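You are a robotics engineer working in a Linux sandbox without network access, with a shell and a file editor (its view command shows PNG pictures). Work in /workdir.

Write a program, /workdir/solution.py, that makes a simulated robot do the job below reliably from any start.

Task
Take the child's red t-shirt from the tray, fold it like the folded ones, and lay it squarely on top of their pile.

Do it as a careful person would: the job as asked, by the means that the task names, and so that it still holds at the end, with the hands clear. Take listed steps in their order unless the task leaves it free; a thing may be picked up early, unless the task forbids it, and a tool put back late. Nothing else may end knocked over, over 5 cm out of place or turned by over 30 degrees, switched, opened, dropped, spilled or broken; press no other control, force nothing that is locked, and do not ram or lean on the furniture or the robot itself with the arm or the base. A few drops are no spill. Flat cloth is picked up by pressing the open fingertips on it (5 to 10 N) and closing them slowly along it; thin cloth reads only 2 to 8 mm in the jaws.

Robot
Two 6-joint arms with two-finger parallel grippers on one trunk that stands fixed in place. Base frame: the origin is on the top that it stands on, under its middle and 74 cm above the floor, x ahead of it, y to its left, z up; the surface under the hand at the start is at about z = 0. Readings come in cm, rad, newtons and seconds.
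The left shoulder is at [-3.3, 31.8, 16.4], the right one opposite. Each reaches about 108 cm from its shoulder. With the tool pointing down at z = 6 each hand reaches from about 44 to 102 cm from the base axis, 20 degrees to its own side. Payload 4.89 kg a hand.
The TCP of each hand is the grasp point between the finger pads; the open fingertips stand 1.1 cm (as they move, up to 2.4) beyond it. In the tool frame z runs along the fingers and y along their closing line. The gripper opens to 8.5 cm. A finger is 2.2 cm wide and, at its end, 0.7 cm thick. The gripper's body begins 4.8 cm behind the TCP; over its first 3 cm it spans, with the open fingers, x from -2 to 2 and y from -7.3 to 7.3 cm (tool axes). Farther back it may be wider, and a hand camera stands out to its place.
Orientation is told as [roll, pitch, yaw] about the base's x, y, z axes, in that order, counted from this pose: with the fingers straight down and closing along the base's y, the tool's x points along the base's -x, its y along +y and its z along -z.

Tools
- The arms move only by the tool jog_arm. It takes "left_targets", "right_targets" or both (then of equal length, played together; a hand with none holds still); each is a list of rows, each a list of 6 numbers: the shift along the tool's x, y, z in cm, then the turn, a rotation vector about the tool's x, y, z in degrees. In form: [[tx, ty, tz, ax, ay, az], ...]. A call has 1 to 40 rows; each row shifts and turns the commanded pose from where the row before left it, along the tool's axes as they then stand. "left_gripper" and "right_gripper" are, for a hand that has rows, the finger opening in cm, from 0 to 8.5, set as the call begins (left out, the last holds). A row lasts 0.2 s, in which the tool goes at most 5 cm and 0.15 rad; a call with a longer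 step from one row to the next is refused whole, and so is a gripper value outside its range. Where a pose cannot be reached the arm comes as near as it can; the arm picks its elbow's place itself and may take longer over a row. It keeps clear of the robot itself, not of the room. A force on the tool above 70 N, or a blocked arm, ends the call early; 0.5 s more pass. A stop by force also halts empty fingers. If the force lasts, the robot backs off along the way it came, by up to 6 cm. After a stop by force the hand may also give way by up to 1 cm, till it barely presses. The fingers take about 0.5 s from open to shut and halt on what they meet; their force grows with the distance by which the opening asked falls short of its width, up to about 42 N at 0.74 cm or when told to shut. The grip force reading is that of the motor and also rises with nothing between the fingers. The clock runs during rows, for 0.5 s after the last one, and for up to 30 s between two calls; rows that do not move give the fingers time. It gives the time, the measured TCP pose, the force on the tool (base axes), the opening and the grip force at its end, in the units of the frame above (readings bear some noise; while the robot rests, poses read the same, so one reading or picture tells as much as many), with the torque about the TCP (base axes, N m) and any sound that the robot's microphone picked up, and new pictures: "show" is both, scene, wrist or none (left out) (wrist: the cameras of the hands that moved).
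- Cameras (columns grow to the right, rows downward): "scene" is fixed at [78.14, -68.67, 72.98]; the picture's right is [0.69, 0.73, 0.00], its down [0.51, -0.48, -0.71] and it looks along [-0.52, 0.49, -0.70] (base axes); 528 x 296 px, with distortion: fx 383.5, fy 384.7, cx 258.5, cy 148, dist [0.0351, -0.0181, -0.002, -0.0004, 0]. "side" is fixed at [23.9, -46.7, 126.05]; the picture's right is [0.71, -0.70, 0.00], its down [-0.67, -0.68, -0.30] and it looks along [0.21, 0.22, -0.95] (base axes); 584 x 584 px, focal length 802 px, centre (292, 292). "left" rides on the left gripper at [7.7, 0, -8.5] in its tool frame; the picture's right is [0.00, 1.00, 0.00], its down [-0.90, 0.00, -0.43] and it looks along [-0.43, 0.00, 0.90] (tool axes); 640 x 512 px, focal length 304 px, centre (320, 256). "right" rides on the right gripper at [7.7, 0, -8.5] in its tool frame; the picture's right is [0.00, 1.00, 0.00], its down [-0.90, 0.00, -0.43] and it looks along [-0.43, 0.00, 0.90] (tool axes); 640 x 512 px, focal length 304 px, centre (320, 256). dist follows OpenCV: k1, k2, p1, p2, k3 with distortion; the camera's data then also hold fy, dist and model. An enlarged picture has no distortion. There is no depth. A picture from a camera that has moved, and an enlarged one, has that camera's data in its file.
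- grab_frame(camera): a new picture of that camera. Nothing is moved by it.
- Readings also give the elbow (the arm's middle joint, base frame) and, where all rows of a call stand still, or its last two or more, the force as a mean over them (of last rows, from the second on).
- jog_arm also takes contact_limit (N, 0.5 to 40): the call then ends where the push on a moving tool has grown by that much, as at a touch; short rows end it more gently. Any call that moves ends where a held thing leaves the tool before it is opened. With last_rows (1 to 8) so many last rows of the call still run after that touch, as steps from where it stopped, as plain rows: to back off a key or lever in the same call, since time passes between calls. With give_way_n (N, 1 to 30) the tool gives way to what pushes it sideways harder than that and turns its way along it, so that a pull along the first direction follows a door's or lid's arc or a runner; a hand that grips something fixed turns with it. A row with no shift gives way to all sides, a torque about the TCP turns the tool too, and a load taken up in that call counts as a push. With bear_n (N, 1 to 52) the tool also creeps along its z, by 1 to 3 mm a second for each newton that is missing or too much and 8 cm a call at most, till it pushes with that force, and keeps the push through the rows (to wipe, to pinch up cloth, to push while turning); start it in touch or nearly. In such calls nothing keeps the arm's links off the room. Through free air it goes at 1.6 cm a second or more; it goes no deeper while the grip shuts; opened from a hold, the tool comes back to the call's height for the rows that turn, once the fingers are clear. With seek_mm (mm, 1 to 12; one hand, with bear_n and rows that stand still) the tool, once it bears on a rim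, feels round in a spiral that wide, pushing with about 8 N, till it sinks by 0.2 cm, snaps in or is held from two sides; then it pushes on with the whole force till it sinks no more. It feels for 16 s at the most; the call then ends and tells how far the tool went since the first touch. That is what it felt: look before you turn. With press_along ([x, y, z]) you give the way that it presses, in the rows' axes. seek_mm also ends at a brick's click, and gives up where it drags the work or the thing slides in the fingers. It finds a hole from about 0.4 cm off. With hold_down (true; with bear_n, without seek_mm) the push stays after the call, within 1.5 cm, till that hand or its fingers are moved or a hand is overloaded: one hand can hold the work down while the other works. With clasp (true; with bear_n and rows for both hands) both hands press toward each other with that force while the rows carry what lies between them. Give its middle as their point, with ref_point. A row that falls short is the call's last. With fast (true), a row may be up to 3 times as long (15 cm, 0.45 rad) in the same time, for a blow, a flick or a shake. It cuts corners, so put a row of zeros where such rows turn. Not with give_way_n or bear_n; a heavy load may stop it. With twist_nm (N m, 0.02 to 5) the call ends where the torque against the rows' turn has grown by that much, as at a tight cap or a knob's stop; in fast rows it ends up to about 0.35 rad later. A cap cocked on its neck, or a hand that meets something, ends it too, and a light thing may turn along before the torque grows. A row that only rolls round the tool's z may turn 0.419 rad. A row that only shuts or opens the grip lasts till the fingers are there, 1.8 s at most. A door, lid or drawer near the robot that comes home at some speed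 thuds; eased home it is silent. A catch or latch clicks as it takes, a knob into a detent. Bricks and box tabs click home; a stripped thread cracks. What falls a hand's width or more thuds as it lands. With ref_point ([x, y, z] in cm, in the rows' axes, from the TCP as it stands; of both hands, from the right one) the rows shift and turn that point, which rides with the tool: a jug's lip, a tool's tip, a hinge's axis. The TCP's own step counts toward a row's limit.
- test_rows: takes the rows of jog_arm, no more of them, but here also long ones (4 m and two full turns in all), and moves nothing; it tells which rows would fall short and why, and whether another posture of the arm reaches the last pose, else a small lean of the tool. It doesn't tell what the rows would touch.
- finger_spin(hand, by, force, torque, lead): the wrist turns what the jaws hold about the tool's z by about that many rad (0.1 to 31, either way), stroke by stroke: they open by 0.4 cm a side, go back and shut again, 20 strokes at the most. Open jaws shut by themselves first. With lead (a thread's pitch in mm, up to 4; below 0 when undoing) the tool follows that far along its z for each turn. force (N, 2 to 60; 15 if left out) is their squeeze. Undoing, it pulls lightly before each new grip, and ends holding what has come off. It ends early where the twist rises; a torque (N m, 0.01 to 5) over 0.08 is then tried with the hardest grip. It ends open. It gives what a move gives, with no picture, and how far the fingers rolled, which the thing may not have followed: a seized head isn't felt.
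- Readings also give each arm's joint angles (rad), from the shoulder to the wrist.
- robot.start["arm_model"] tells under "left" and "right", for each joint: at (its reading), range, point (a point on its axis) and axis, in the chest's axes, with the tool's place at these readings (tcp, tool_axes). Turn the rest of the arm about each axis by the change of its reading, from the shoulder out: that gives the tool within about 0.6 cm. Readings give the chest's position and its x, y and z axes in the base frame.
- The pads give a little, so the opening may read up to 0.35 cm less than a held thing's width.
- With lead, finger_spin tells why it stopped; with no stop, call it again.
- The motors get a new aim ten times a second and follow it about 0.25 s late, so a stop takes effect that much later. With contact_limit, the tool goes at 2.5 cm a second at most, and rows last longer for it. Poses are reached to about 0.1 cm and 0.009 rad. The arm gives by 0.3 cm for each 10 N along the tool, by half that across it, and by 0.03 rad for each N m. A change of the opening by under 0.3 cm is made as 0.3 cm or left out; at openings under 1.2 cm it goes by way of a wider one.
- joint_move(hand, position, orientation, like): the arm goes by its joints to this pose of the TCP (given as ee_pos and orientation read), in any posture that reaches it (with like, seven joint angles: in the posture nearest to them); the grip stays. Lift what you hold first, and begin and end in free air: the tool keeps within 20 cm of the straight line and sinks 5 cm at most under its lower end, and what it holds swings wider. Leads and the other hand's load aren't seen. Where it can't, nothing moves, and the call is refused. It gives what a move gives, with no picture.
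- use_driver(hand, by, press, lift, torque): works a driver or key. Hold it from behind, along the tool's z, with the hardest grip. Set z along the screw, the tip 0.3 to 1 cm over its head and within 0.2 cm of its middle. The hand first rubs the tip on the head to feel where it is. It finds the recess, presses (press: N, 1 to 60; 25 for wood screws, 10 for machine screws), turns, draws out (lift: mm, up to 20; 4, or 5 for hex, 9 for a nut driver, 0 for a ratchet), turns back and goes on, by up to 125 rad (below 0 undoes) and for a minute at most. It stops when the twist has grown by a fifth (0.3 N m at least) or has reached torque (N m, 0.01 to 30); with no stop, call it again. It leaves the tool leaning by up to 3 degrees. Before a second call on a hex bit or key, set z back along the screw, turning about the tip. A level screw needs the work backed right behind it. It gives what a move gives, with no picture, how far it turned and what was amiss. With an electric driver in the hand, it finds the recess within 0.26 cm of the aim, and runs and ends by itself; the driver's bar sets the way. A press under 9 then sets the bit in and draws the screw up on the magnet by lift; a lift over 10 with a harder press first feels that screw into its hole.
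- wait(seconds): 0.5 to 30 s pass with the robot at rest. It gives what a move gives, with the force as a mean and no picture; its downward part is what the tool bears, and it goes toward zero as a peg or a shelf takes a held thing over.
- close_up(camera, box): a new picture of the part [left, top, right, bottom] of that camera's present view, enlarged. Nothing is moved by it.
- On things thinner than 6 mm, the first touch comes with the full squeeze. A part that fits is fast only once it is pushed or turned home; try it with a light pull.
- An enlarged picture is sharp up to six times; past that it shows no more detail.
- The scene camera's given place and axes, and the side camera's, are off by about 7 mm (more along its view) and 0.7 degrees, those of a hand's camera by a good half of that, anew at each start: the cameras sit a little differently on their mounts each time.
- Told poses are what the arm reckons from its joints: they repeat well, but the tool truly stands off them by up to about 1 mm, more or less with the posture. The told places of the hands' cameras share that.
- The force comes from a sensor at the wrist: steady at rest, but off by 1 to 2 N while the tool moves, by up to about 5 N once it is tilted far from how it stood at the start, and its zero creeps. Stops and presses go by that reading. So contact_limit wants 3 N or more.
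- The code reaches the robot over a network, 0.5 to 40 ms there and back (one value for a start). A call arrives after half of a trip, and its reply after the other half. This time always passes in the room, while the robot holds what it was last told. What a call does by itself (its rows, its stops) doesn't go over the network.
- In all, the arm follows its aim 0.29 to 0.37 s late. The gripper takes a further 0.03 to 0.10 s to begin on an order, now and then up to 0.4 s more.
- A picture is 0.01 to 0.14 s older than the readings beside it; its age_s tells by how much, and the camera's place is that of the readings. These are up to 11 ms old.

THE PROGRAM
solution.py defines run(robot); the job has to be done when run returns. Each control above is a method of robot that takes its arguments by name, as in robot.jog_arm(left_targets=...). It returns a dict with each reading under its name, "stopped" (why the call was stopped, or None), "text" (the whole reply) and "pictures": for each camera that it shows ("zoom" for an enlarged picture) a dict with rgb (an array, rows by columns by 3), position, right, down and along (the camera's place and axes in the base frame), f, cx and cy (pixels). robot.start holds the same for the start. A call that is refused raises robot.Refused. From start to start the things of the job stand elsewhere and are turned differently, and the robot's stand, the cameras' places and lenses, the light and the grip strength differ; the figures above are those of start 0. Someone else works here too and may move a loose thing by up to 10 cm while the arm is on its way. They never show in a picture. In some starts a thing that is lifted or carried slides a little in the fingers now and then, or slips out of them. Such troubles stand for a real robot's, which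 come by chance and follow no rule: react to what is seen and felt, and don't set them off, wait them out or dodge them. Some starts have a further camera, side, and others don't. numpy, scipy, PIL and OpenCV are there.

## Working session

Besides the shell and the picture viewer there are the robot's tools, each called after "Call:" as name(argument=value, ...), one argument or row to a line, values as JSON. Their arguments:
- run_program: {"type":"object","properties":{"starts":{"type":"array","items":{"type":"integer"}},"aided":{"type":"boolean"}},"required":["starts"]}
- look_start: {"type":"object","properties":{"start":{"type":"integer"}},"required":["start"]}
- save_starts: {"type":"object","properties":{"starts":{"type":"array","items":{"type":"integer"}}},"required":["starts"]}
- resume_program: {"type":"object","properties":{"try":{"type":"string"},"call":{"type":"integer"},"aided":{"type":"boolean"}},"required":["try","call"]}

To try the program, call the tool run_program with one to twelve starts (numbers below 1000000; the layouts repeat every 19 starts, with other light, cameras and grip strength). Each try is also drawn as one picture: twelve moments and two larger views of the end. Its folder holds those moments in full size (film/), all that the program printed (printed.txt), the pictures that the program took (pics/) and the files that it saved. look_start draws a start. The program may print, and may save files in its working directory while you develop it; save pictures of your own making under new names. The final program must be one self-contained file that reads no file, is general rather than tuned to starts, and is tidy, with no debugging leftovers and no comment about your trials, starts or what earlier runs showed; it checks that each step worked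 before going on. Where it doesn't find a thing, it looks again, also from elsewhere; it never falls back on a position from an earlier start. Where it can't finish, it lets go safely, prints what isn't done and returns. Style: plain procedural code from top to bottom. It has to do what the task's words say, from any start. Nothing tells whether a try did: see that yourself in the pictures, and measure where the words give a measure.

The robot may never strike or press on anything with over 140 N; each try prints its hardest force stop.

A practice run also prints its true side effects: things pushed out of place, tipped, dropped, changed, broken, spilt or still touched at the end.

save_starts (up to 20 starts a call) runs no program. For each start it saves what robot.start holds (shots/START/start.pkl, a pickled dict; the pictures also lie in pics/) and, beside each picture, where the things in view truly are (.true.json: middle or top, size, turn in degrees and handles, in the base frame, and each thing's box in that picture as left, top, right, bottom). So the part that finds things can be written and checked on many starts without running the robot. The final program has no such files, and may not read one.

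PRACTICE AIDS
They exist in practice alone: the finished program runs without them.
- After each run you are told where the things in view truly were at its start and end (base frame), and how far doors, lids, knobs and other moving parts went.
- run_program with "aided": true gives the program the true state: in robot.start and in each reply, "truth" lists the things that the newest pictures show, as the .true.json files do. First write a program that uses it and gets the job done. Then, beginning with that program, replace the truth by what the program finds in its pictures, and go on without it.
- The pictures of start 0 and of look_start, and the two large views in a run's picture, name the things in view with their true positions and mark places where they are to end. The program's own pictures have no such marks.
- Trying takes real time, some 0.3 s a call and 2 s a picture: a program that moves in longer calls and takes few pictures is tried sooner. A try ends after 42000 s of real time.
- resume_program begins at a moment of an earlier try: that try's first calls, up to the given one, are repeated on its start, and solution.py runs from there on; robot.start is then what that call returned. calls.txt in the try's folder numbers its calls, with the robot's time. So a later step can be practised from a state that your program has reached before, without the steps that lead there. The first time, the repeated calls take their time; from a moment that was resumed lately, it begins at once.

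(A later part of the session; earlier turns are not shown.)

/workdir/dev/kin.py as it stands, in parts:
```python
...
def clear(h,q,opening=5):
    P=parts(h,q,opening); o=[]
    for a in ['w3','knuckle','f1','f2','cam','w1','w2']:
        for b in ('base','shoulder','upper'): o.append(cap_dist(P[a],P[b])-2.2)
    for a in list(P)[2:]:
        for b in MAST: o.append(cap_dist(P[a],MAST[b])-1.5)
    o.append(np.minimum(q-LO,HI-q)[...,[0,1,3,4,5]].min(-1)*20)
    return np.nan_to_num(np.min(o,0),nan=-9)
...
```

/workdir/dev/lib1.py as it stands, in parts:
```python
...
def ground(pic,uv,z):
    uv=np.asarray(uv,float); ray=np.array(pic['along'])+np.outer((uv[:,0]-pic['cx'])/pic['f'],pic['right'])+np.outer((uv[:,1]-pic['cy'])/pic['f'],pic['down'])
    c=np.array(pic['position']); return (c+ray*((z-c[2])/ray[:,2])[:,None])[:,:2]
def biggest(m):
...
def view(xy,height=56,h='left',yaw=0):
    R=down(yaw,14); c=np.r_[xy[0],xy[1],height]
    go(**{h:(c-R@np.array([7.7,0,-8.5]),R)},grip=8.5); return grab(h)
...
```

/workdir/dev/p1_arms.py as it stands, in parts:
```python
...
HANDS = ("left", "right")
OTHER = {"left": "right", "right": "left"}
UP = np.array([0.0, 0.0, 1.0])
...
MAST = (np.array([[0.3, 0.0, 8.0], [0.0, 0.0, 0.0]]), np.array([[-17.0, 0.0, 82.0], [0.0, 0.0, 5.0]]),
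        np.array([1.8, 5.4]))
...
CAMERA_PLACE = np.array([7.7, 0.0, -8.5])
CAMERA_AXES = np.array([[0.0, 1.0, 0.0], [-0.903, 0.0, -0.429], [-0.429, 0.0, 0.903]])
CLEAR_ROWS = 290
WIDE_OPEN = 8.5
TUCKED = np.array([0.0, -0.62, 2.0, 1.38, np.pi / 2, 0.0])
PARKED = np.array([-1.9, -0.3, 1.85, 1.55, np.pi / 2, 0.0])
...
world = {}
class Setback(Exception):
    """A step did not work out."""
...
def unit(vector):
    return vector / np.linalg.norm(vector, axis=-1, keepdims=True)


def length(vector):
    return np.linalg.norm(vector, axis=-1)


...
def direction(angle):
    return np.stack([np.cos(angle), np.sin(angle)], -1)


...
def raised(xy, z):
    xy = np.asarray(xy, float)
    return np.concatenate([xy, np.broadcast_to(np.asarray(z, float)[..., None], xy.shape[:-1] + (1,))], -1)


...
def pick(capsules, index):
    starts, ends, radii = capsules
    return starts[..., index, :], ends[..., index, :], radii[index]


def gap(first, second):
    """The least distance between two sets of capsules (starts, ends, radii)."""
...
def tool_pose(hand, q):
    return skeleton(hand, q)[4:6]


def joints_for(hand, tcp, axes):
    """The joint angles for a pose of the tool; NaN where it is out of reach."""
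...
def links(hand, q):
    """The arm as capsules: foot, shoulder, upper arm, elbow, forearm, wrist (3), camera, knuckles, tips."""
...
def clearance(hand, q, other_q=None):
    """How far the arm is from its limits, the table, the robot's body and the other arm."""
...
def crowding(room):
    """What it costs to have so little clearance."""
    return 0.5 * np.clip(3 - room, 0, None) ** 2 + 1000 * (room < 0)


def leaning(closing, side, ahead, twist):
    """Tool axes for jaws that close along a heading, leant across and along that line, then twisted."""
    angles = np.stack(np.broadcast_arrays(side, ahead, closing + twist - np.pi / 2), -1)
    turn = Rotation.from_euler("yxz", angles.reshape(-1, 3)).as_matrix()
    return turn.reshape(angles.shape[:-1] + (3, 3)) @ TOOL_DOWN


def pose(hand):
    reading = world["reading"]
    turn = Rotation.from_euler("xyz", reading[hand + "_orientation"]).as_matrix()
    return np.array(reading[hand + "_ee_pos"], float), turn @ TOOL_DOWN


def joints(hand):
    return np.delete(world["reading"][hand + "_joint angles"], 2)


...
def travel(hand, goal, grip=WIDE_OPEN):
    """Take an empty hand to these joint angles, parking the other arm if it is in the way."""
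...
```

View /tmp/m.png

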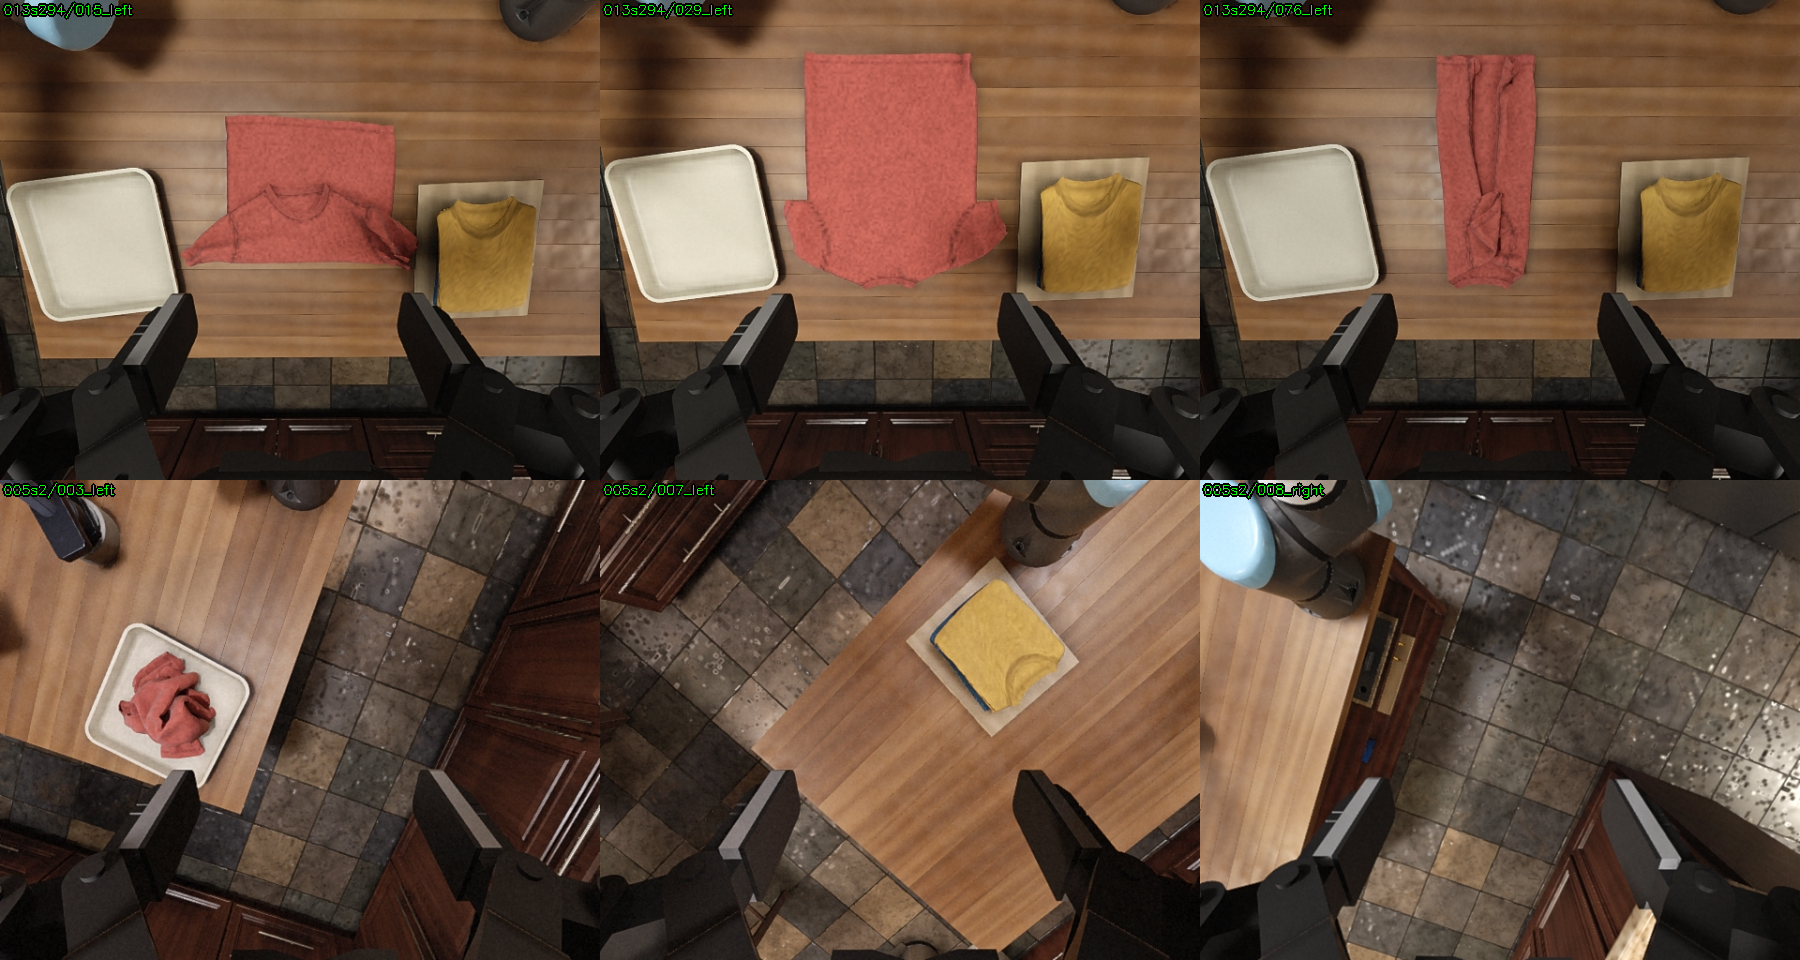

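```bash
cd /workdir; cat > /tmp/tones.py <<'E'
import cv2,numpy as np,glob,json
from scipy import ndimage
fs=sorted(glob.glob('runs/005_start*/pics/00[3-9]_*.png'))[::2]+sorted(glob.glob('runs/01[23]*/pics/029_left.png'))+sorted(glob.glob('runs/013_start294/pics/0[1-9]*_left.png'))
G=np.stack(np.meshgrid(np.arange(-110,110.),np.arange(-110,110.),[0.],indexing='ij'),-1).reshape(-1,3)
for f in fs:
    p=json.load(open(f[:-3]+'json')); im=cv2.imread(f)[...,::-1]
    r,g,b=np.log(cv2.GaussianBlur(im.astype('f4'),(0,0),.8)+4).transpose(2,0,1); T=np.dstack([r-g,g-b,(r+g+b)/3])
    d=G-p['position']; z=d@p['along']; u=d@p['right']/z*p['f']+320; v=d@p['down']/z*p['f']+256
    ok=(z>1)&(u>0)&(u<639)&(v>0)&(v<295); t=T[v[ok].astype(int),u[ok].astype(int)]
    H,e0,e1=np.histogram2d(t[:,0],t[:,1],60,[[-.3,1.5],[-.3,1.5]],weights=np.exp(2*t[:,2])); H=ndimage.gaussian_filter(H,1.5); i,j=np.unravel_index(H.argmax(),H.shape)
    w=np.array([e0[i],e1[j]])+.015; k=np.linalg.norm(t[:,:2]-w,axis=1)<.12; w=np.median(t[k],0)
    def st(m):
        m=ndimage.binary_erosion(m,iterations=3)
        return (np.percentile(T[m]-w,[3,50,97],axis=0).T.round(2).tolist() if m.sum()>500 else None)
    D=T-w
    print(f[5:-4].replace('/pics',''),w.round(2),'red',st((D[...,0]-D[...,1]>.5)&(D[...,2]>-.7)),'yel',st((D[...,1]-D[...,0]>.3)&(D[...,2]>-.6)))
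E
python /tmp/tones.py
```

```text
005_start11/003_left [0.09 0.12 4.69] red [[0.55, 0.6, 0.66], [0.02, 0.04, 0.09], [-0.27, 0.05, 0.19]] yel None
005_start11/007_left [0.18 0.23 4.63] red None yel [[0.0, 0.01, 0.04], [0.36, 0.4, 0.45], [0.31, 0.45, 0.49]]
005_start13/003_left [0.24 0.29 4.74] red [[0.33, 0.38, 0.45], [-0.2, -0.18, -0.14], [-0.35, -0.08, 0.05]] yel None
005_start13/007_left [0.22 0.26 4.62] red None yel [[-0.07, -0.05, -0.02], [0.3, 0.35, 0.4], [0.17, 0.32, 0.37]]
005_start14/003_left [0.09 0.08 4.56] red [[0.54, 0.59, 0.68], [0.01, 0.03, 0.08], [-0.3, 0.15, 0.31]] yel None
005_start14/007_left [0.22 0.24 4.86] red None yel [[-0.05, -0.04, -0.01], [0.31, 0.35, 0.4], [0.14, 0.29, 0.34]]
005_start16/003_left [0.07 0.09 4.86] red None yel None
005_start16/007_left [0.13 0.17 5.07] red None yel [[-0.08, -0.03, 0.02], [0.26, 0.31, 0.39], [0.14, 0.27, 0.31]]
005_start18/003_left [0.12 0.17 4.81] red None yel [[0.02, 0.04, 0.06], [0.35, 0.4, 0.46], [0.26, 0.41, 0.46]]
005_start18/007_left [0.12 0.18 4.67] red None yel [[-0.01, 0.02, 0.21], [0.31, 0.36, 0.77], [-0.22, 0.61, 0.65]]
005_start2/003_left [0.28 0.27 4.76] red [[0.34, 0.39, 0.47], [-0.21, -0.18, -0.14], [-0.37, -0.08, 0.06]] yel None
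005_start2/007_left [0.2  0.17 4.67] red None yel [[-0.0, 0.01, 0.05], [0.38, 0.42, 0.47], [0.17, 0.33, 0.39]]
005_start3/003_left [0.2  0.27 5.04] red [[0.34, 0.4, 0.45], [-0.18, -0.16, -0.12], [-0.38, -0.17, -0.05]] yel None
005_start3/007_left [0.2  0.27 4.91] red None yel [[-0.08, -0.07, -0.05], [0.25, 0.29, 0.34], [0.15, 0.29, 0.33]]
005_start5/003_left [0.12 0.13 4.72] red None yel [[0.03, 0.05, 0.08], [0.42, 0.46, 0.51], [0.28, 0.44, 0.52]]
005_start5/007_left [0.13 0.14 4.48] red None yel None
005_start6/003_left [0.3  0.36 4.77] red [[0.36, 0.42, 0.5], [-0.17, -0.15, -0.11], [-0.36, -0.07, 0.06]] yel None
005_start6/007_left [0.26 0.29 4.71] red None yel [[-0.12, -0.03, 0.03], [0.27, 0.38, 0.44], [0.32, 0.48, 0.57]]
005_start7/003_left [0.26 0.31 4.99] red [[0.36, 0.4, 0.46], [-0.16, -0.15, -0.12], [-0.4, -0.17, -0.04]] yel None
005_start7/007_left [0.25 0.29 4.78] red None yel [[-0.07, -0.06, -0.03], [0.25, 0.3, 0.35], [0.15, 0.28, 0.33]]
005_start8/003_left [0.14 0.15 4.91] red None yel [[-0.04, 0.02, 0.06], [0.34, 0.4, 0.45], [0.24, 0.36, 0.42]]
005_start8/007_left [0.16 0.18 4.72] red None yel None
012_start199/029_left [0.04 0.09 5.4 ] red [[0.54, 0.56, 0.61], [0.03, 0.04, 0.05], [-0.63, -0.51, -0.45]] yel [[0.14, 0.17, 0.2], [0.52, 0.56, 0.61], [-0.56, -0.44, -0.32]]
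012_start218/029_left [0.08 0.1  5.26] red [[0.63, 0.65, 0.69], [0.0, 0.02, 0.04], [-0.63, -0.55, -0.49]] yel [[0.17, 0.22, 0.25], [0.53, 0.6, 0.65], [-0.57, -0.47, -0.29]]
013_start275/029_left [0.02 0.08 5.37] red [[0.55, 0.58, 0.62], [0.02, 0.03, 0.04], [-0.64, -0.56, -0.49]] yel [[0.14, 0.17, 0.19], [0.54, 0.57, 0.61], [-0.57, -0.51, -0.41]]
013_start294/029_left [0.03 0.1  5.37] red [[0.6, 0.62, 0.65], [0.02, 0.03, 0.05], [-0.64, -0.57, -0.5]] yel [[0.16, 0.2, 0.22], [0.55, 0.58, 0.63], [-0.56, -0.47, -0.35]]
013_start294/015_left [0.04 0.1  5.29] red [[0.6, 0.62, 0.66], [0.02, 0.03, 0.05], [-0.65, -0.56, -0.5]] yel [[0.19, 0.21, 0.23], [0.55, 0.6, 0.65], [-0.58, -0.52, -0.45]]
013_start294/029_left [0.03 0.1  5.37] red [[0.6, 0.62, 0.65], [0.02, 0.03, 0.05], [-0.64, -0.57, -0.5]] yel [[0.16, 0.2, 0.22], [0.55, 0.58, 0.63], [-0.56, -0.47, -0.35]]
013_start294/041_left [0.03 0.1  5.3 ] red [[0.6, 0.62, 0.65], [0.02, 0.03, 0.05], [-0.65, -0.57, -0.51]] yel [[0.17, 0.2, 0.22], [0.55, 0.59, 0.63], [-0.56, -0.47, -0.37]]
013_start294/053_left [0.03 0.1  5.29] red [[0.6, 0.62, 0.66], [0.02, 0.03, 0.05], [-0.64, -0.57, -0.5]] yel [[0.17, 0.19, 0.22], [0.56, 0.59, 0.63], [-0.56, -0.47, -0.37]]
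013_start294/064_left [0.03 0.1  5.27] red [[0.59, 0.63, 0.66], [0.02, 0.03, 0.05], [-0.66, -0.58, -0.52]] yel [[0.17, 0.2, 0.22], [0.56, 0.59, 0.64], [-0.56, -0.47, -0.38]]
013_start294/076_left [0.03 0.1  5.22] red [[0.6, 0.64, 0.67], [0.02, 0.03, 0.05], [-0.66, -0.59, -0.52]] yel [[0.17, 0.2, 0.22], [0.56, 0.59, 0.64], [-0.55, -0.47, -0.37]]
013_start294/087_left [0.04 0.1  5.3 ] red [[0.6, 0.63, 0.66], [0.02, 0.03, 0.05], [-0.64, -0.57, -0.5]] yel [[0.17, 0.2, 0.22], [0.55, 0.58, 0.63], [-0.56, -0.46, -0.36]]
```

```bash
cd /workdir; cat > /tmp/tones.py <<'E'
import cv2,numpy as np,glob,json
from scipy import ndimage
fs=sorted(glob.glob('runs/005_start*/pics/00[3-9]_left.png'))[::2]+sorted(glob.glob('runs/009*/pics/*_left.png'))[2::8]+sorted(glob.glob('runs/01[23]*/pics/029_left.png'))+sorted(glob.glob('runs/013_start294/pics/0[1-9]*_left.png'))[::3]
G=np.stack(np.meshgrid(np.arange(-10,25.),np.arange(-34,34.),[0.],indexing='ij'),-1).reshape(-1,3)
for f in fs:
    p=json.load(open(f[:-3]+'json')); im=cv2.imread(f)[...,::-1]
    r,g,b=np.log(cv2.GaussianBlur(im.astype('f4'),(0,0),.8)+4).transpose(2,0,1); T=np.dstack([r-g,g-b,(r+g+b)/3]).astype(float)
    d=G-p['position']; z=d@p['along']; u=d@p['right']/z*p['f']+320; v=d@p['down']/z*p['f']+256
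    ok=(z>1)&(u>0)&(u<639)&(v>0)&(v<295); t=T[v[ok].astype(int),u[ok].astype(int)]
    if len(t)<50: print(f,'none'); continue
    w=np.median(t,0)
    def st(m):
        m=ndimage.binary_erosion(m,iterations=3); m[300:]=0
        return (np.median(T[m],axis=0).round(2).tolist() if m.sum()>500 else None)
    D=T
    print(f[5:-4].replace('/pics',''),len(t),w.round(2),'red',st((D[...,0]-D[...,1]>.3)&(D[...,2]>4.2)),'yel',st((D[...,1]-D[...,0]>.3)&(D[...,2]>4.2)))
E
python /tmp/tones.py
```

```text
005_start11/003_left 1918 [0.25 0.31 5.01] red [0.61, 0.14, 4.92] yel None
005_start13/003_left 1944 [0.24 0.29 4.8 ] red [0.59, 0.1, 4.74] yel None
005_start14/003_left 1918 [0.26 0.28 4.9 ] red [0.62, 0.1, 4.84] yel None
005_start16/003_left 1916 [0.18 0.24 5.08] red [0.53, 0.08, 4.96] yel None
005_start18/003_left 1924 [0.24 0.36 4.98] red None yel [0.16, 0.57, 5.21]
005_start2/003_left 1935 [0.28 0.27 4.81] red [0.64, 0.08, 4.75] yel None
005_start3/003_left 1924 [0.2  0.28 5.07] red [0.53, 0.1, 5.0] yel None
005_start5/003_left 1921 [0.28 0.37 4.85] red None yel [0.17, 0.59, 5.16]
005_start6/003_left 1923 [0.31 0.38 4.86] red [0.68, 0.2, 4.78] yel None
005_start7/003_left 1932 [0.26 0.32 5.04] red [0.59, 0.15, 4.99] yel None
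005_start8/003_left 1911 [0.28 0.36 5.01] red None yel [0.16, 0.55, 5.26]
009_start104/029_left 884 [0.33 0.33 4.51] red [0.64, 0.13, 4.65] yel [0.27, 0.76, 4.47]
runs/009_start28/pics/000_left.png none
009_start28/086_left 391 [0.32 0.34 4.78] red [0.58, 0.16, 4.9] yel [0.19, 0.61, 5.06]
009_start47/073_left 884 [0.27 0.25 4.76] red [0.58, 0.05, 4.81] yel [0.25, 0.7, 4.62]
009_start66/063_left 884 [0.32 0.36 4.68] red [0.63, 0.15, 4.73] yel [0.28, 0.79, 4.5]
009_start85/052_left 884 [0.42 0.37 4.44] red [0.75, 0.16, 4.54] yel [0.34, 0.79, 4.45]
009_start9/028_left 884 [0.44 0.4  4.46] red [0.76, 0.2, 4.63] yel [0.36, 0.83, 4.47]
012_start199/029_left 884 [0.32 0.31 4.83] red [0.59, 0.13, 4.92] yel [0.28, 0.76, 4.63]
012_start218/029_left 884 [0.38 0.33 4.58] red [0.73, 0.13, 4.7] yel [0.31, 0.73, 4.71]
013_start275/029_left 884 [0.32 0.31 4.62] red [0.6, 0.11, 4.8] yel [0.27, 0.74, 4.5]
013_start294/029_left 884 [0.34 0.34 4.63] red [0.66, 0.13, 4.8] yel [0.29, 0.79, 4.59]
013_start294/015_left 1156 [0.3  0.36 4.6 ] red [0.67, 0.13, 4.71] yel [0.3, 0.81, 4.5]
013_start294/053_left 884 [0.34 0.35 4.54] red [0.66, 0.13, 4.7] yel [0.29, 0.8, 4.5]
013_start294/087_left 886 [0.32 0.35 4.57] red [0.66, 0.13, 4.72] yel [0.29, 0.79, 4.54]
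```

```bash
cd /workdir; python - <<'E'
import pickle,numpy as np
from scipy.spatial.transform import Rotation as Rot
for s in range(19):
    d=pickle.load(open(f'shots/{s}/start.pkl','rb')); o=[]
    for h in('left','right'):
        p=d['pictures'][h]; R=Rot.from_euler('xyz',d[h+'_orientation']).as_matrix()@np.diag([-1,1,-1.])
        o+=[(R.T@(p['position']-d[h+'_ee_pos'])).round(1),(R.T@p['along']).round(2),p['f'],p['rgb'].shape[:2],'dist' in p]
    print(s,*o[:5],o[7],d['left_ee_pos'],d['right_ee_pos'],list(d['pictures']))
E
ls runs/013_start294; cat runs/013_start294/printed.txt | head -20
```

```text
0 [ 7.7  0.  -8.5] [-0.43  0.    0.9 ] 303.8 (512, 640) False 303.8 [38.45, -5.63, 35.21] [44.61, -54.46, 32.97] ['scene', 'right', 'left', 'side']
1 [ 7.7  0.  -8.5] [-0.43 -0.    0.9 ] 303.8 (512, 640) False 303.8 [47.38, -3.17, 28.57] [41.14, -45.76, 34.0] ['scene', 'right', 'left', 'side']
2 [ 7.7 -0.  -8.5] [-0.43 -0.    0.9 ] 303.8 (512, 640) False 303.8 [54.34, 13.86, 33.88] [53.9, -25.73, 37.13] ['scene', 'right', 'left', 'side']
3 [ 7.7  0.  -8.5] [-0.43 -0.    0.9 ] 303.8 (512, 640) False 303.8 [52.81, 19.03, 35.59] [65.82, -44.3, 28.92] ['scene', 'right', 'left', 'side']
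4 [ 7.7 -0.  -8.5] [-0.43 -0.    0.9 ] 303.8 (512, 640) False 303.8 [46.59, -9.17, 27.23] [42.93, -44.15, 31.66] ['scene', 'right', 'left', 'side']
5 [ 7.7 -0.  -8.5] [-0.43  0.    0.9 ] 303.8 (512, 640) False 303.8 [47.4, -2.29, 27.34] [45.34, -58.27, 36.71] ['scene', 'right', 'left', 'side']
6 [ 7.7  0.  -8.5] [-0.43 -0.    0.9 ] 303.8 (512, 640) False 303.8 [54.01, 15.28, 30.65] [62.21, -34.15, 27.24] ['scene', 'right', 'left', 'side']
7 [ 7.7 -0.  -8.5] [-0.43  0.    0.9 ] 303.8 (512, 640) False 303.8 [54.86, 11.49, 34.55] [46.72, -31.1, 36.8] ['scene', 'right', 'left', 'side']
8 [ 7.8 -0.  -8.5] [-0.43 -0.    0.9 ] 303.8 (512, 640) False 303.8 [56.1, 1.72, 31.48] [49.76, -58.41, 30.16] ['scene', 'right', 'left', 'side']
9 [ 7.7  0.  -8.5] [-0.43 -0.    0.9 ] 303.8 (512, 640) False 303.8 [38.65, -4.52, 31.52] [43.53, -48.6, 32.17] ['scene', 'right', 'left', 'side']
10 [ 7.7  0.  -8.5] [-0.43  0.    0.9 ] 303.8 (512, 640) False 303.8 [38.6, -4.27, 35.96] [41.68, -53.42, 33.02] ['scene', 'right', 'left', 'side']
11 [ 7.8 -0.  -8.5] [-0.43  0.    0.9 ] 303.8 (512, 640) False 303.8 [58.24, 16.48, 29.05] [55.36, -37.87, 31.53] ['scene', 'right', 'left', 'side']
12 [ 7.7  0.  -8.5] [-0.43 -0.    0.9 ] 303.8 (512, 640) False 303.8 [38.28, -6.44, 30.14] [42.7, -44.1, 36.79] ['scene', 'right', 'left', 'side']
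13 [ 7.7  0.  -8.5] [-0.43 -0.    0.9 ] 303.8 (512, 640) False 303.8 [53.36, 17.26, 31.52] [51.86, -32.87, 31.69] ['scene', 'right', 'left', 'side']
14 [ 7.7 -0.  -8.5] [-0.43  0.    0.9 ] 303.8 (512, 640) False 303.8 [54.35, 14.08, 33.3] [48.97, -27.49, 32.77] ['scene', 'right', 'left', 'side']
15 [ 7.6  0.  -8.2] [-0.43 -0.    0.9 ] 303.8 (512, 640) False 303.8 [38.73, -2.8, 37.96] [40.84, -62.31, 32.17] ['scene', 'right', 'left', 'side']
16 [ 7.8  0.  -8.5] [-0.43 -0.    0.9 ] 303.8 (512, 640) False 303.8 [54.23, 14.67, 36.37] [50.05, -25.27, 32.09] ['scene', 'right', 'left', 'side']
17 [ 7.7 -0.  -8.5] [-0.43  0.    0.9 ] 303.8 (512, 640) False 303.8 [38.47, -5.39, 35.67] [43.91, -65.92, 28.26] ['scene', 'right', 'left', 'side']
18 [ 7.7  0.  -8.5] [-0.43 -0.    0.9 ] 303.8 (512, 640) False 303.8 [56.1, -0.58, 33.25] [47.13, -58.35, 36.79] ['scene', 'right', 'left', 'side']
calls.txt
film
film.png
log.txt
pics
printed.txt
solution.py
```

```bash
cd /workdir; cat > dev/p2_look.py <<'E'


# ---------------------------------------------------------------- looking

def camera_pose(tcp, axes):
    return tcp + axes @ CAMERA_PLACE, CAMERA_AXES @ np.swapaxes(axes, -1, -2)


def to_pixels(eye, axes, points):
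    local = (points - eye[..., None, :]) @ np.swapaxes(axes, -1, -2)
    return FOCAL * local[..., :2] / np.maximum(local[..., 2:], 1e-3) + PICTURE_MIDDLE


def on_level(view, pixels, z):
    """Where the pixels' rays meet the level z."""
    rays = raised((pixels - PICTURE_MIDDLE) / FOCAL, 1) @ view["axes"]
    return view["eye"][:2] + rays[..., :2] * (view["eye"][2] - z) / np.maximum(-rays[..., 2:], 0.05)


def in_sight(hand, q, other_q, points):
    """Which of the points the hand's camera sees, past its fingers, the arms and the mast."""
    eye, axes = camera_pose(*tool_pose(hand, q))
    column, row = np.moveaxis(to_pixels(eye, axes, points), -1, 0)
    aside = np.abs(column - PICTURE_MIDDLE[0])
    seen = (aside < 315) & (row > 4) & ((row < 296) | (aside < 80) & (row < 440))
    rays = (*np.broadcast_arrays(eye[..., None, None, :], points[:, None, :]), np.zeros(1))
    for starts, ends, radii in (pick(links(hand, q), slice(0, 6)), links(OTHER[hand], other_q), MAST):
        seen &= gap(rays, (starts[..., None, :, :], ends[..., None, :, :], radii)) > 0
    return seen


def shown(view, places, z=0.0):
    return in_sight(view["hand"], view["q"], view["other_q"], raised(places, z))


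def sample(view, layer, places, z=0.0):
    """The values of one of the view's layers at these places."""
    pixels = to_pixels(view["eye"], view["axes"], raised(places, z))
    return ndimage.map_coordinates(view[layer], np.moveaxis(pixels[..., ::-1], -1, 0), order=1, mode="nearest")


def take_picture(hand):
    """A picture as layers of hue (red above 0, yellow below), warmth and lightness, with its camera's place."""
    picture = world["robot"].grab_frame(camera=hand)["pictures"][hand]
    red, green, blue = np.moveaxis(np.log(cv2.GaussianBlur(picture["rgb"].astype("f4"), (0, 0), 0.8) + 4), -1, 0)
    return {"hue": red - 2 * green + blue, "warmth": red - blue, "light": (red + green + blue) / 3,
            "eye": np.array(picture["position"], float),
            "axes": np.array([picture["right"], picture["down"], picture["along"]], float),
            "hand": hand, "q": joints(hand), "other_q": joints(OTHER[hand])}


def look(places, avoid=()):
    """Take a picture of these places from as straight above as can be, and not from the places to avoid."""
    middle = (places.min(0) + places.max(0)) / 2
    offsets = [radius * direction(angle) for radius in (9, 18, 30, 45) for angle in np.arange(8) * np.pi / 4]
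    eyes = np.array([raised(middle + offset, z) for offset in [0] + offsets for z in (46, 54, 62)])
    aims = unit(raised(middle, 0) - eyes)
    slants = Rotation.from_rotvec(np.cross(-UP, aims) / np.sinc(np.arccos(-aims[:, 2:]) / np.pi)).as_matrix()
    rolls = leaning(np.arange(16) * np.pi / 8, 0.2, 0, 0)
    axes = (slants[:, None] @ rolls).reshape(-1, 3, 3)
    eyes = eyes.repeat(len(rolls), 0)
    slant_cost = 14 * (length(eyes[:, :2] - middle) / eyes[:, 2]) ** 2 + 0.03 * eyes[:, 2]
    slant_cost += sum(20 * (length(eyes - eye) < 14) for eye in avoid)
    choices = []
    for hand in HANDS:
        q = joints_for(hand, eyes - axes @ CAMERA_PLACE, axes)
        for other_q in (joints(OTHER[hand]), PARKED):
            cost = slant_cost + crowding(clearance(hand, q, other_q)) + 0.8 * np.abs(q - joints(hand)).max(1)
            cost += 0.8 * np.abs(other_q - joints(OTHER[hand])).max()
            fit = np.flatnonzero(cost < 100)
            cost = cost[fit] + 60 * (~in_sight(hand, q[fit], other_q, raised(places, 0))).mean(1)
            choices += [(cost[k], hand, q[fit[k]], other_q) for k in np.argsort(cost)[:1]]
    if not choices:
        raise Setback("no camera can be brought to look")
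    _, hand, q, other_q = min(choices, key=lambda choice: choice[0])
    travel(OTHER[hand], other_q)
    travel(hand, q)
    return take_picture(hand)


def disc(middle, radius):
    """Some places that stand for a round patch."""
    return middle + np.concatenate([share * radius * direction(np.arange(count) * 2 * np.pi / count)
                                    for share, count in ((0, 1), (0.55, 7), (1, 16))])
E
python - <<'E'
s=open('/workdir/dev/p1_arms.py').read()
s=s.replace('CLEAR_ROWS = 290\n','FOCAL, PICTURE_MIDDLE = 303.8, np.array([320.0, 256.0])\n')
open('/workdir/dev/p1_arms.py','w').write(s)
E
cat > dev/x_gather.py <<'E'


def run(robot):
    import sys, pickle, time
    sys.stdout = open('log.txt', 'w', buffering=1)
    world.update(robot=robot, reading=robot.start)
    views = []
    def keep(name, v):
        t = world["reading"]["time_s"]
        print(name, v["hand"], v["eye"].round(), v["axes"][2].round(2), t, round(time.process_time(), 1))
        views.append(dict(v, name=name, **{k: v[k].astype('f2') for k in ("hue", "warmth", "light")}))
        pickle.dump(views, open('views.pkl', 'wb'))
        return v
    def blob(test, z):
        best = (0, None)
        for v in views:
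            m = (test(v["hue"]) & (v["light"] > 4.3)).astype('u1')
            m = cv2.morphologyEx(m, cv2.MORPH_OPEN, np.ones((5, 5)))
            for c in cv2.findContours(m, cv2.RETR_EXTERNAL, cv2.CHAIN_APPROX_NONE)[0]:
                P = on_level(v, c[:, 0], z); a = cv2.contourArea(P.astype('f4'))
                if best[0] < a < 900 and length(P.mean(0)) < 80: best = (a, P.mean(0))
        return best[1] if best[0] > 150 else None
    for m in ((42, -32), (42, 32)):
        keep('survey', look(disc(np.array(m), 34)))
    if blob(lambda h: h < -.25, 5) is None or np.linalg.norm(blob(lambda h: h < -.25, 5)-[0,42])<40 and blob(lambda h: h < -.25, 5)[0]<10:
        for m in ((-36, 36), (-30, -10)):
            keep('survey', look(disc(np.array(m), 34)))
    c = blob(lambda h: h < -.25, 5); print(c)
    v = keep('pile', look(disc(c, 20)))
    keep('pile2', look(disc(c, 20), [v["eye"]]))
    c = blob(lambda h: h > .3, 2); print(c)
    keep('heap', look(disc(c, 20)))
E
cat > dev/build.sh <<'E'
#!/bin/bash
# build.sh [extra files...]: concatenates dev/p*.py (+ extras) into solution.py
cd /workdir; cat dev/p[0-9]*.py "$@" > solution.py; python -m py_compile solution.py && wc -l solution.py
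E
chmod +x dev/build.sh; dev/build.sh dev/x_gather.py
cat > dev/mock.py <<'E'
"""Kinematic stand-in for the robot, to test planning offline."""
import pickle,numpy as np
from scipy.spatial.transform import Rotation as Rot
class Mock:
    class Refused(Exception): pass
    def __init__(s,S,layout):
        s.S=S; s.start=pickle.load(open(f'/workdir/shots/{layout}/start.pkl','rb')); s.r=dict(s.start); s.log=[]; s.worst=99
        S.world.clear(); S.world.update(robot=s,reading=s.start)
        s.P={h:S.pose(h) for h in S.HANDS}; s.q={h:S.joints_for(h,*s.P[h]) for h in S.HANDS}
    def jog_arm(s,**k):
        S=s.S; r=dict(s.r); n=max(len(k.get(h+'_targets',[])) for h in S.HANDS); assert 1<=n<=40
        for i in range(n):
            for h in S.HANDS:
                if h+'_targets' in k:
                    row=np.array(k[h+'_targets'][i]); p,R=s.P[h]; assert np.linalg.norm(row[:3])<=5 and np.linalg.norm(np.radians(row[3:]))<=.15
                    s.P[h]=(p+R@row[:3],R@Rot.from_rotvec(np.radians(row[3:])).as_matrix()); q=S.joints_for(h,*s.P[h])
                    if not np.abs(q-s.q[h]).max()<.6: print('MOCK jump',h,s.q[h].round(2),q.round(2))
                    s.q[h]=q
            c=min(S.clearance(h,s.q[h],s.q[S.OTHER[h]]) for h in S.HANDS); s.worst=min(s.worst,c)
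            if c<-.5: print('MOCK clearance',round(float(c),1),[s.P[h][0].round() for h in S.HANDS])
            s.log.append({h:s.q[h] for h in S.HANDS})
        for h in S.HANDS:
            r[h+'_ee_pos']=s.P[h][0].tolist(); r[h+'_orientation']=Rot.from_matrix(s.P[h][1]@S.TOOL_DOWN).as_euler('xyz').tolist(); r[h+'_joint angles']=np.insert(s.q[h],2,0).tolist()
            if h+'_gripper' in k: r[h+'_opening']=max(k[h+'_gripper'],.3)
        r['time_s']=round(r['time_s']+.2*n+.5,1); r['stopped']=None; r['text']=''; s.r=r; return r
    def grab_frame(s,camera):
        eye,ax=s.S.camera_pose(*s.P[camera])
        return {'pictures':{camera:dict(rgb=np.zeros((512,640,3),'u1'),position=eye,right=ax[0],down=ax[1],along=ax[2])}}
E
cat > /tmp/t1.py <<'E'
import sys,time; sys.path[:0]=['/workdir','/workdir/dev']
import solution as S, numpy as np
from mock import Mock
for lay in (2,9):
    m=Mock(S,lay)
    for c,r in (((42,-32),34),((42,32),34),((-36,36),34),((-30,-10),34),((-17,47),20),((35,-2),20)):
        t=time.time(); v=S.look(S.disc(np.array(c),r)); print(c,v['hand'],v['eye'].round(),v['axes'][2].round(2),S.shown(v,S.disc(np.array(c),r)).mean().round(2),m.r['time_s'],round(time.time()-t,1),v['other_q'].round(1))
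    print(m.worst)
E
python /tmp/t1.py
```

```text
398 solution.py
(42, -32) right [ 24. -32.  62.] [ 0.06  0.09 -0.99] 0.96 4.7 0.2 [0.3 0.1 1.5 1.6 1.6 0.3]
(42, 32) left [24. 32. 62.] [ 0.06 -0.09 -0.99] 0.96 9.4 0.2 [ 0.1 -0.9  1.8  1.3  1.7 -2.6]
(-36, 36) left [-15.  57.  62.] [-0.15 -0.15 -0.98] 1.0 15.3 0.2 [ 0.1 -0.9  1.8  1.3  1.7 -2.6]
(-30, -10) right [-12. -10.  62.] [-0.06 -0.09 -0.99] 0.96 21.0 0.2 [-2.4 -0.5  1.7  1.2  2.2 -1.7]
(-17, 47) left [-17.  56.  46.] [ 0.09  0.03 -0.99] 0.92 22.3 0.2 [ 1.2 -0.5  1.5  1.   1.1  1.6]
(35, -2) right [35. -2. 46.] [ 0.22 -0.09 -0.97] 1.0 25.4 0.2 [-2.6 -0.5  1.9  1.3  1.9 -1.4]
1.842800445188733
(42, -32) right [ 24. -32.  62.] [ 0.06  0.09 -0.99] 0.96 4.7 0.2 [0.7 0.1 1.5 1.6 1.6 0.7]
(42, 32) left [24. 32. 62.] [ 0.06 -0.09 -0.99] 0.96 9.4 0.2 [ 0.1 -0.9  1.8  1.3  1.7 -2.6]
(-36, 36) left [-15.  57.  62.] [-0.15 -0.15 -0.98] 1.0 15.3 0.2 [ 0.1 -0.9  1.8  1.3  1.7 -2.6]
(-30, -10) right [-12. -10.  62.] [-0.06 -0.09 -0.99] 0.96 21.0 0.2 [-2.4 -0.5  1.7  1.2  2.2 -1.7]
(-17, 47) left [-17.  56.  46.] [ 0.09  0.03 -0.99] 0.92 22.3 0.2 [ 1.2 -0.5  1.5  1.   1.1  1.6]
(35, -2) right [35. -2. 46.] [ 0.22 -0.09 -0.97] 1.0 25.4 0.2 [-2.6 -0.5  1.9  1.3  1.9 -1.4]
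1.8428004451887046
```

Call:
run_program(
  starts=[380,381,382,383,384,385,386,387,388,389,390,391],
)

```text
start 380: the program ran to its end; ended at 17 s after 10 calls; force stops 0; side effects: none; picture: runs/014_start380/film.png
truly, at the start (base frame, cm): small red t-shirt middle [54.9, -38.4, 3.9], its own corners (two of the hem, then the upper outer ends) [[59.6, -38.5, 0.7], [55.6, -37.2, 0.5], [51.5, -30.5, 0.5], [55.3, -48.8, 0.5]], the middle of its top edge [49.4, -39.0, 1.1], 20% lying open; wash tray middle [54.5, -39.0, 1.6], turned 81.0 degrees
truly, at the end (base frame, cm): small red t-shirt middle [54.9, -38.4, 3.9], its own corners (two of the hem, then the upper outer ends) [[59.6, -38.5, 0.7], [55.6, -37.2, 0.5], [51.5, -30.5, 0.5], [55.3, -48.8, 0.5]], the middle of its top edge [49.4, -39.0, 1.1], 20% lying open; wash tray middle [54.5, -39.0, 1.6], turned 81.0 degrees

start 381: the program ran to its end; ended at 16 s after 10 calls; force stops 0; side effects: none; picture: runs/014_start381/film.png
truly, at the start (base frame, cm): small red t-shirt middle [53.7, -37.8, 3.9], its own corners (two of the hem, then the upper outer ends) [[58.3, -37.4, 0.7], [54.2, -36.6, 0.5], [49.2, -30.5, 0.5], [55.5, -48.1, 0.5]], the middle of its top edge [48.3, -39.1, 1.1], 21% lying open; wash tray middle [53.3, -38.5, 1.6], turned 89.0 degrees; folded t-shirt middle [51.8, 26.9, 3.9], turned 94.0 degrees
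truly, at the end (base frame, cm): small red t-shirt middle [53.7, -37.8, 3.9], its own corners (two of the hem, then the upper outer ends) [[58.3, -37.4, 0.7], [54.2, -36.6, 0.5], [49.2, -30.5, 0.5], [55.5, -48.1, 0.5]], the middle of its top edge [48.3, -39.1, 1.1], 21% lying open; wash tray middle [53.3, -38.5, 1.6], turned 89.0 degrees

start 382: the program ran to its end; ended at 30 s after 14 calls; force stops 0; side effects: none; picture: runs/014_start382/film.png
truly, at the start (base frame, cm): small red t-shirt middle [35.9, -2.0, 3.9], its own corners (two of the hem, then the upper outer ends) [[39.2, 1.2, 0.7], [35.5, -0.7, 0.5], [27.9, 1.0, 0.5], [43.6, -9.0, 0.5]], the middle of its top edge [32.4, -6.4, 1.1], 21% lying open; wash tray middle [36.0, -2.8, 1.6], turned 127.0 degrees
truly, at the end (base frame, cm): small red t-shirt middle [35.9, -2.0, 3.9], its own corners (two of the hem, then the upper outer ends) [[39.2, 1.2, 0.7], [35.5, -0.7, 0.5], [27.9, 1.0, 0.5], [43.6, -9.0, 0.5]], the middle of its top edge [32.4, -6.4, 1.1], 21% lying open; wash tray middle [36.0, -2.8, 1.6], turned 127.0 degrees; folded t-shirt middle [-17.6, 49.4, 3.9], turned 134.0 degrees; folded t-shirt middle [-18.2, 50.2, 1.8], turned 131.0 degrees

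start 383: the program ran to its end; ended at 30 s after 14 calls; force stops 0; side effects: none; picture: runs/014_start383/film.png
truly, at the start (base frame, cm): small red t-shirt middle [40.3, -1.0, 3.9], its own corners (two of the hem, then the upper outer ends) [[43.7, 2.1, 0.7], [40.0, 0.3, 0.5], [32.3, 2.1, 0.5], [47.8, -8.2, 0.5]], the middle of its top edge [36.8, -5.3, 1.1], 21% lying open; wash tray middle [40.3, -1.8, 1.6], turned 126.0 degrees
truly, at the end (base frame, cm): small red t-shirt middle [40.3, -1.0, 3.9], its own corners (two of the hem, then the upper outer ends) [[43.7, 2.1, 0.7], [40.0, 0.3, 0.5], [32.3, 2.1, 0.5], [47.8, -8.2, 0.5]], the middle of its top edge [36.8, -5.3, 1.1], 21% lying open; wash tray middle [40.3, -1.8, 1.6], turned 126.0 degrees

start 384: the program ran to its end; ended at 17 s after 10 calls; force stops 0; side effects: none; picture: runs/014_start384/film.png
truly, at the start (base frame, cm): small red t-shirt middle [57.6, -49.3, 3.9], its own corners (two of the hem, then the upper outer ends) [[62.1, -48.1, 0.7], [57.9, -48.1, 0.5], [52.0, -42.9, 0.5], [61.1, -59.1, 0.5]], the middle of its top edge [52.5, -51.5, 1.1], 20% lying open; wash tray middle [57.3, -50.0, 1.6], turned 98.0 degrees; folded t-shirt middle [51.8, 15.5, 3.9], turned 112.0 degrees; folded t-shirt middle [51.6, 16.3, 1.8], turned 110.0 degrees; linen board middle [51.8, 16.0, 0.4], turned 111.0 degrees
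truly, at the end (base frame, cm): small red t-shirt middle [57.6, -49.3, 3.9], its own corners (two of the hem, then the upper outer ends) [[62.1, -48.1, 0.7], [57.9, -48.1, 0.5], [52.0, -42.9, 0.5], [61.1, -59.1, 0.5]], the middle of its top edge [52.5, -51.5, 1.1], 20% lying open; wash tray middle [57.3, -50.0, 1.6], turned 98.0 degrees

start 385: the program ran to its end; ended at 17 s after 10 calls; force stops 0; side effects: none; picture: runs/014_start385/film.png
truly, at the start (base frame, cm): small red t-shirt middle [66.8, -28.7, 3.9], its own corners (two of the hem, then the upper outer ends) [[69.9, -25.3, 0.7], [66.4, -27.4, 0.5], [58.6, -26.2, 0.5], [74.9, -35.2, 0.5]], the middle of its top edge [63.7, -33.2, 1.1], 21% lying open; wash tray middle [66.9, -29.4, 1.6], turned 130.0 degrees; folded t-shirt middle [21.0, 15.4, 3.9], turned 155.0 degrees; folded t-shirt middle [20.4, 15.7, 1.8], turned 153.0 degrees
truly, at the end (base frame, cm): small red t-shirt middle [66.8, -28.7, 3.9], its own corners (two of the hem, then the upper outer ends) [[69.9, -25.3, 0.7], [66.4, -27.4, 0.5], [58.6, -26.2, 0.5], [74.9, -35.2, 0.5]], the middle of its top edge [63.7, -33.2, 1.1], 21% lying open; wash tray middle [66.9, -29.4, 1.6], turned 130.0 degrees

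start 386: the program ran to its end; ended at 29 s after 14 calls; force stops 0; side effects: none; picture: runs/014_start386/film.png
truly, at the start (base frame, cm): small red t-shirt middle [35.6, -1.0, 3.9], its own corners (two of the hem, then the upper outer ends) [[38.4, 2.6, 0.7], [35.0, 0.2, 0.5], [27.2, 0.9, 0.5], [44.1, -6.9, 0.5]], the middle of its top edge [32.7, -5.8, 1.1], 20% lying open; wash tray middle [35.7, -1.8, 1.6], turned 135.0 degrees
truly, at the end (base frame, cm): small red t-shirt middle [35.6, -1.0, 3.9], its own corners (two of the hem, then the upper outer ends) [[38.4, 2.6, 0.7], [35.0, 0.2, 0.5], [27.2, 0.9, 0.5], [44.1, -6.9, 0.5]], the middle of its top edge [32.7, -5.8, 1.1], 20% lying open; wash tray middle [35.7, -1.8, 1.6], turned 135.0 degrees

start 387: the program ran to its end; ended at 30 s after 14 calls; force stops 0; side effects: none; picture: runs/014_start387/film.png
truly, at the start (base frame, cm): small red t-shirt middle [37.9, 0.0, 3.9], its own corners (two of the hem, then the upper outer ends) [[40.3, 4.0, 0.7], [37.2, 1.1, 0.5], [29.4, 0.7, 0.5], [47.2, -4.7, 0.5]], the middle of its top edge [35.8, -5.1, 1.1], 21% lying open; wash tray middle [38.2, -0.7, 1.6], turned 142.0 degrees
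truly, at the end (base frame, cm): small red t-shirt middle [37.9, 0.0, 3.9], its own corners (two of the hem, then the upper outer ends) [[40.3, 4.0, 0.7], [37.2, 1.1, 0.5], [29.4, 0.7, 0.5], [47.2, -4.7, 0.5]], the middle of its top edge [35.8, -5.1, 1.1], 21% lying open; wash tray middle [38.2, -0.7, 1.6], turned 142.0 degrees; folded t-shirt middle [-16.4, 48.3, 3.9], turned 136.0 degrees; folded t-shirt middle [-16.9, 49.0, 1.8], turned 134.0 degrees; linen board middle [-16.7, 48.8, 0.4], turned 135.0 degrees

start 388: the program ran to its end; ended at 18 s after 10 calls; force stops 0; side effects: none; picture: runs/014_start388/film.png
truly, at the start (base frame, cm): small red t-shirt middle [68.3, -27.9, 3.9], its own corners (two of the hem, then the upper outer ends) [[71.6, -24.6, 0.7], [67.9, -26.6, 0.5], [60.2, -24.9, 0.5], [76.1, -34.8, 0.5]], the middle of its top edge [64.9, -32.2, 1.1], 20% lying open; folded t-shirt middle [17.8, 15.1, 3.9], turned 157.0 degrees; wash tray middle [68.4, -28.6, 1.6], turned 127.0 degrees; folded t-shirt middle [17.1, 15.5, 1.8], turned 155.0 degrees; linen board middle [17.4, 15.5, 0.4], turned 156.0 degrees
truly, at the end (base frame, cm): small red t-shirt middle [68.3, -27.9, 3.9], its own corners (two of the hem, then the upper outer ends) [[71.6, -24.6, 0.7], [67.9, -26.6, 0.5], [60.2, -24.9, 0.5], [76.1, -34.8, 0.5]], the middle of its top edge [64.9, -32.2, 1.1], 20% lying open; wash tray middle [68.4, -28.6, 1.6], turned 127.0 degrees

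start 389: the program ran to its end; ended at 16 s after 10 calls; force stops 0; side effects: none; picture: runs/014_start389/film.png
truly, at the start (base frame, cm): small red t-shirt middle [50.2, -37.6, 3.9], its own corners (two of the hem, then the upper outer ends) [[54.7, -36.5, 0.7], [50.5, -36.3, 0.5], [44.7, -31.0, 0.5], [53.4, -47.5, 0.5]], the middle of its top edge [45.0, -39.7, 1.1], 20% lying open; wash tray middle [49.9, -38.3, 1.6], turned 97.0 degrees
truly, at the end (base frame, cm): small red t-shirt middle [50.2, -37.6, 3.9], its own corners (two of the hem, then the upper outer ends) [[54.7, -36.5, 0.7], [50.5, -36.3, 0.5], [44.7, -31.0, 0.5], [53.4, -47.5, 0.5]], the middle of its top edge [45.0, -39.7, 1.1], 20% lying open; wash tray middle [49.9, -38.3, 1.6], turned 97.0 degrees

start 390: the program ran to its end; ended at 16 s after 10 calls; force stops 0; side effects: none; picture: runs/014_start390/film.png
truly, at the start (base frame, cm): small red t-shirt middle [42.0, -35.6, 3.9], its own corners (two of the hem, then the upper outer ends) [[46.6, -34.8, 0.7], [42.5, -34.3, 0.5], [37.2, -28.5, 0.5], [44.4, -45.7, 0.5]], the middle of its top edge [36.8, -37.2, 1.1], 21% lying open; wash tray middle [41.7, -36.2, 1.6], turned 92.0 degrees
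truly, at the end (base frame, cm): small red t-shirt middle [42.0, -35.6, 3.9], its own corners (two of the hem, then the upper outer ends) [[46.6, -34.8, 0.7], [42.5, -34.3, 0.5], [37.2, -28.5, 0.5], [44.4, -45.7, 0.5]], the middle of its top edge [36.8, -37.2, 1.1], 21% lying open; wash tray middle [41.7, -36.2, 1.6], turned 92.0 degrees

start 391: the program ran to its end; ended at 29 s after 14 calls; force stops 0; side effects: none; picture: runs/014_start391/film.png
truly, at the start (base frame, cm): small red t-shirt middle [31.3, 0.3, 3.9], its own corners (two of the hem, then the upper outer ends) [[34.9, 3.3, 0.7], [31.1, 1.6, 0.5], [23.5, 3.9, 0.5], [38.5, -7.2, 0.5]], the middle of its top edge [27.6, -3.7, 1.1], 20% lying open; wash tray middle [31.3, -0.4, 1.6], turned 122.0 degrees
truly, at the end (base frame, cm): small red t-shirt middle [31.3, 0.3, 3.9], its own corners (two of the hem, then the upper outer ends) [[34.9, 3.3, 0.7], [31.1, 1.6, 0.5], [23.5, 3.9, 0.5], [38.5, -7.2, 0.5]], the middle of its top edge [27.6, -3.7, 1.1], 20% lying open; wash tray middle [31.3, -0.4, 1.6], turned 122.0 degrees; folded t-shirt middle [-22.5, 50.6, 3.9], turned 120.0 degrees; folded t-shirt middle [-22.8, 51.5, 1.8], turned 117.0 degrees; linen board middle [-22.6, 51.1, 0.4], turned 118.0 degrees
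```

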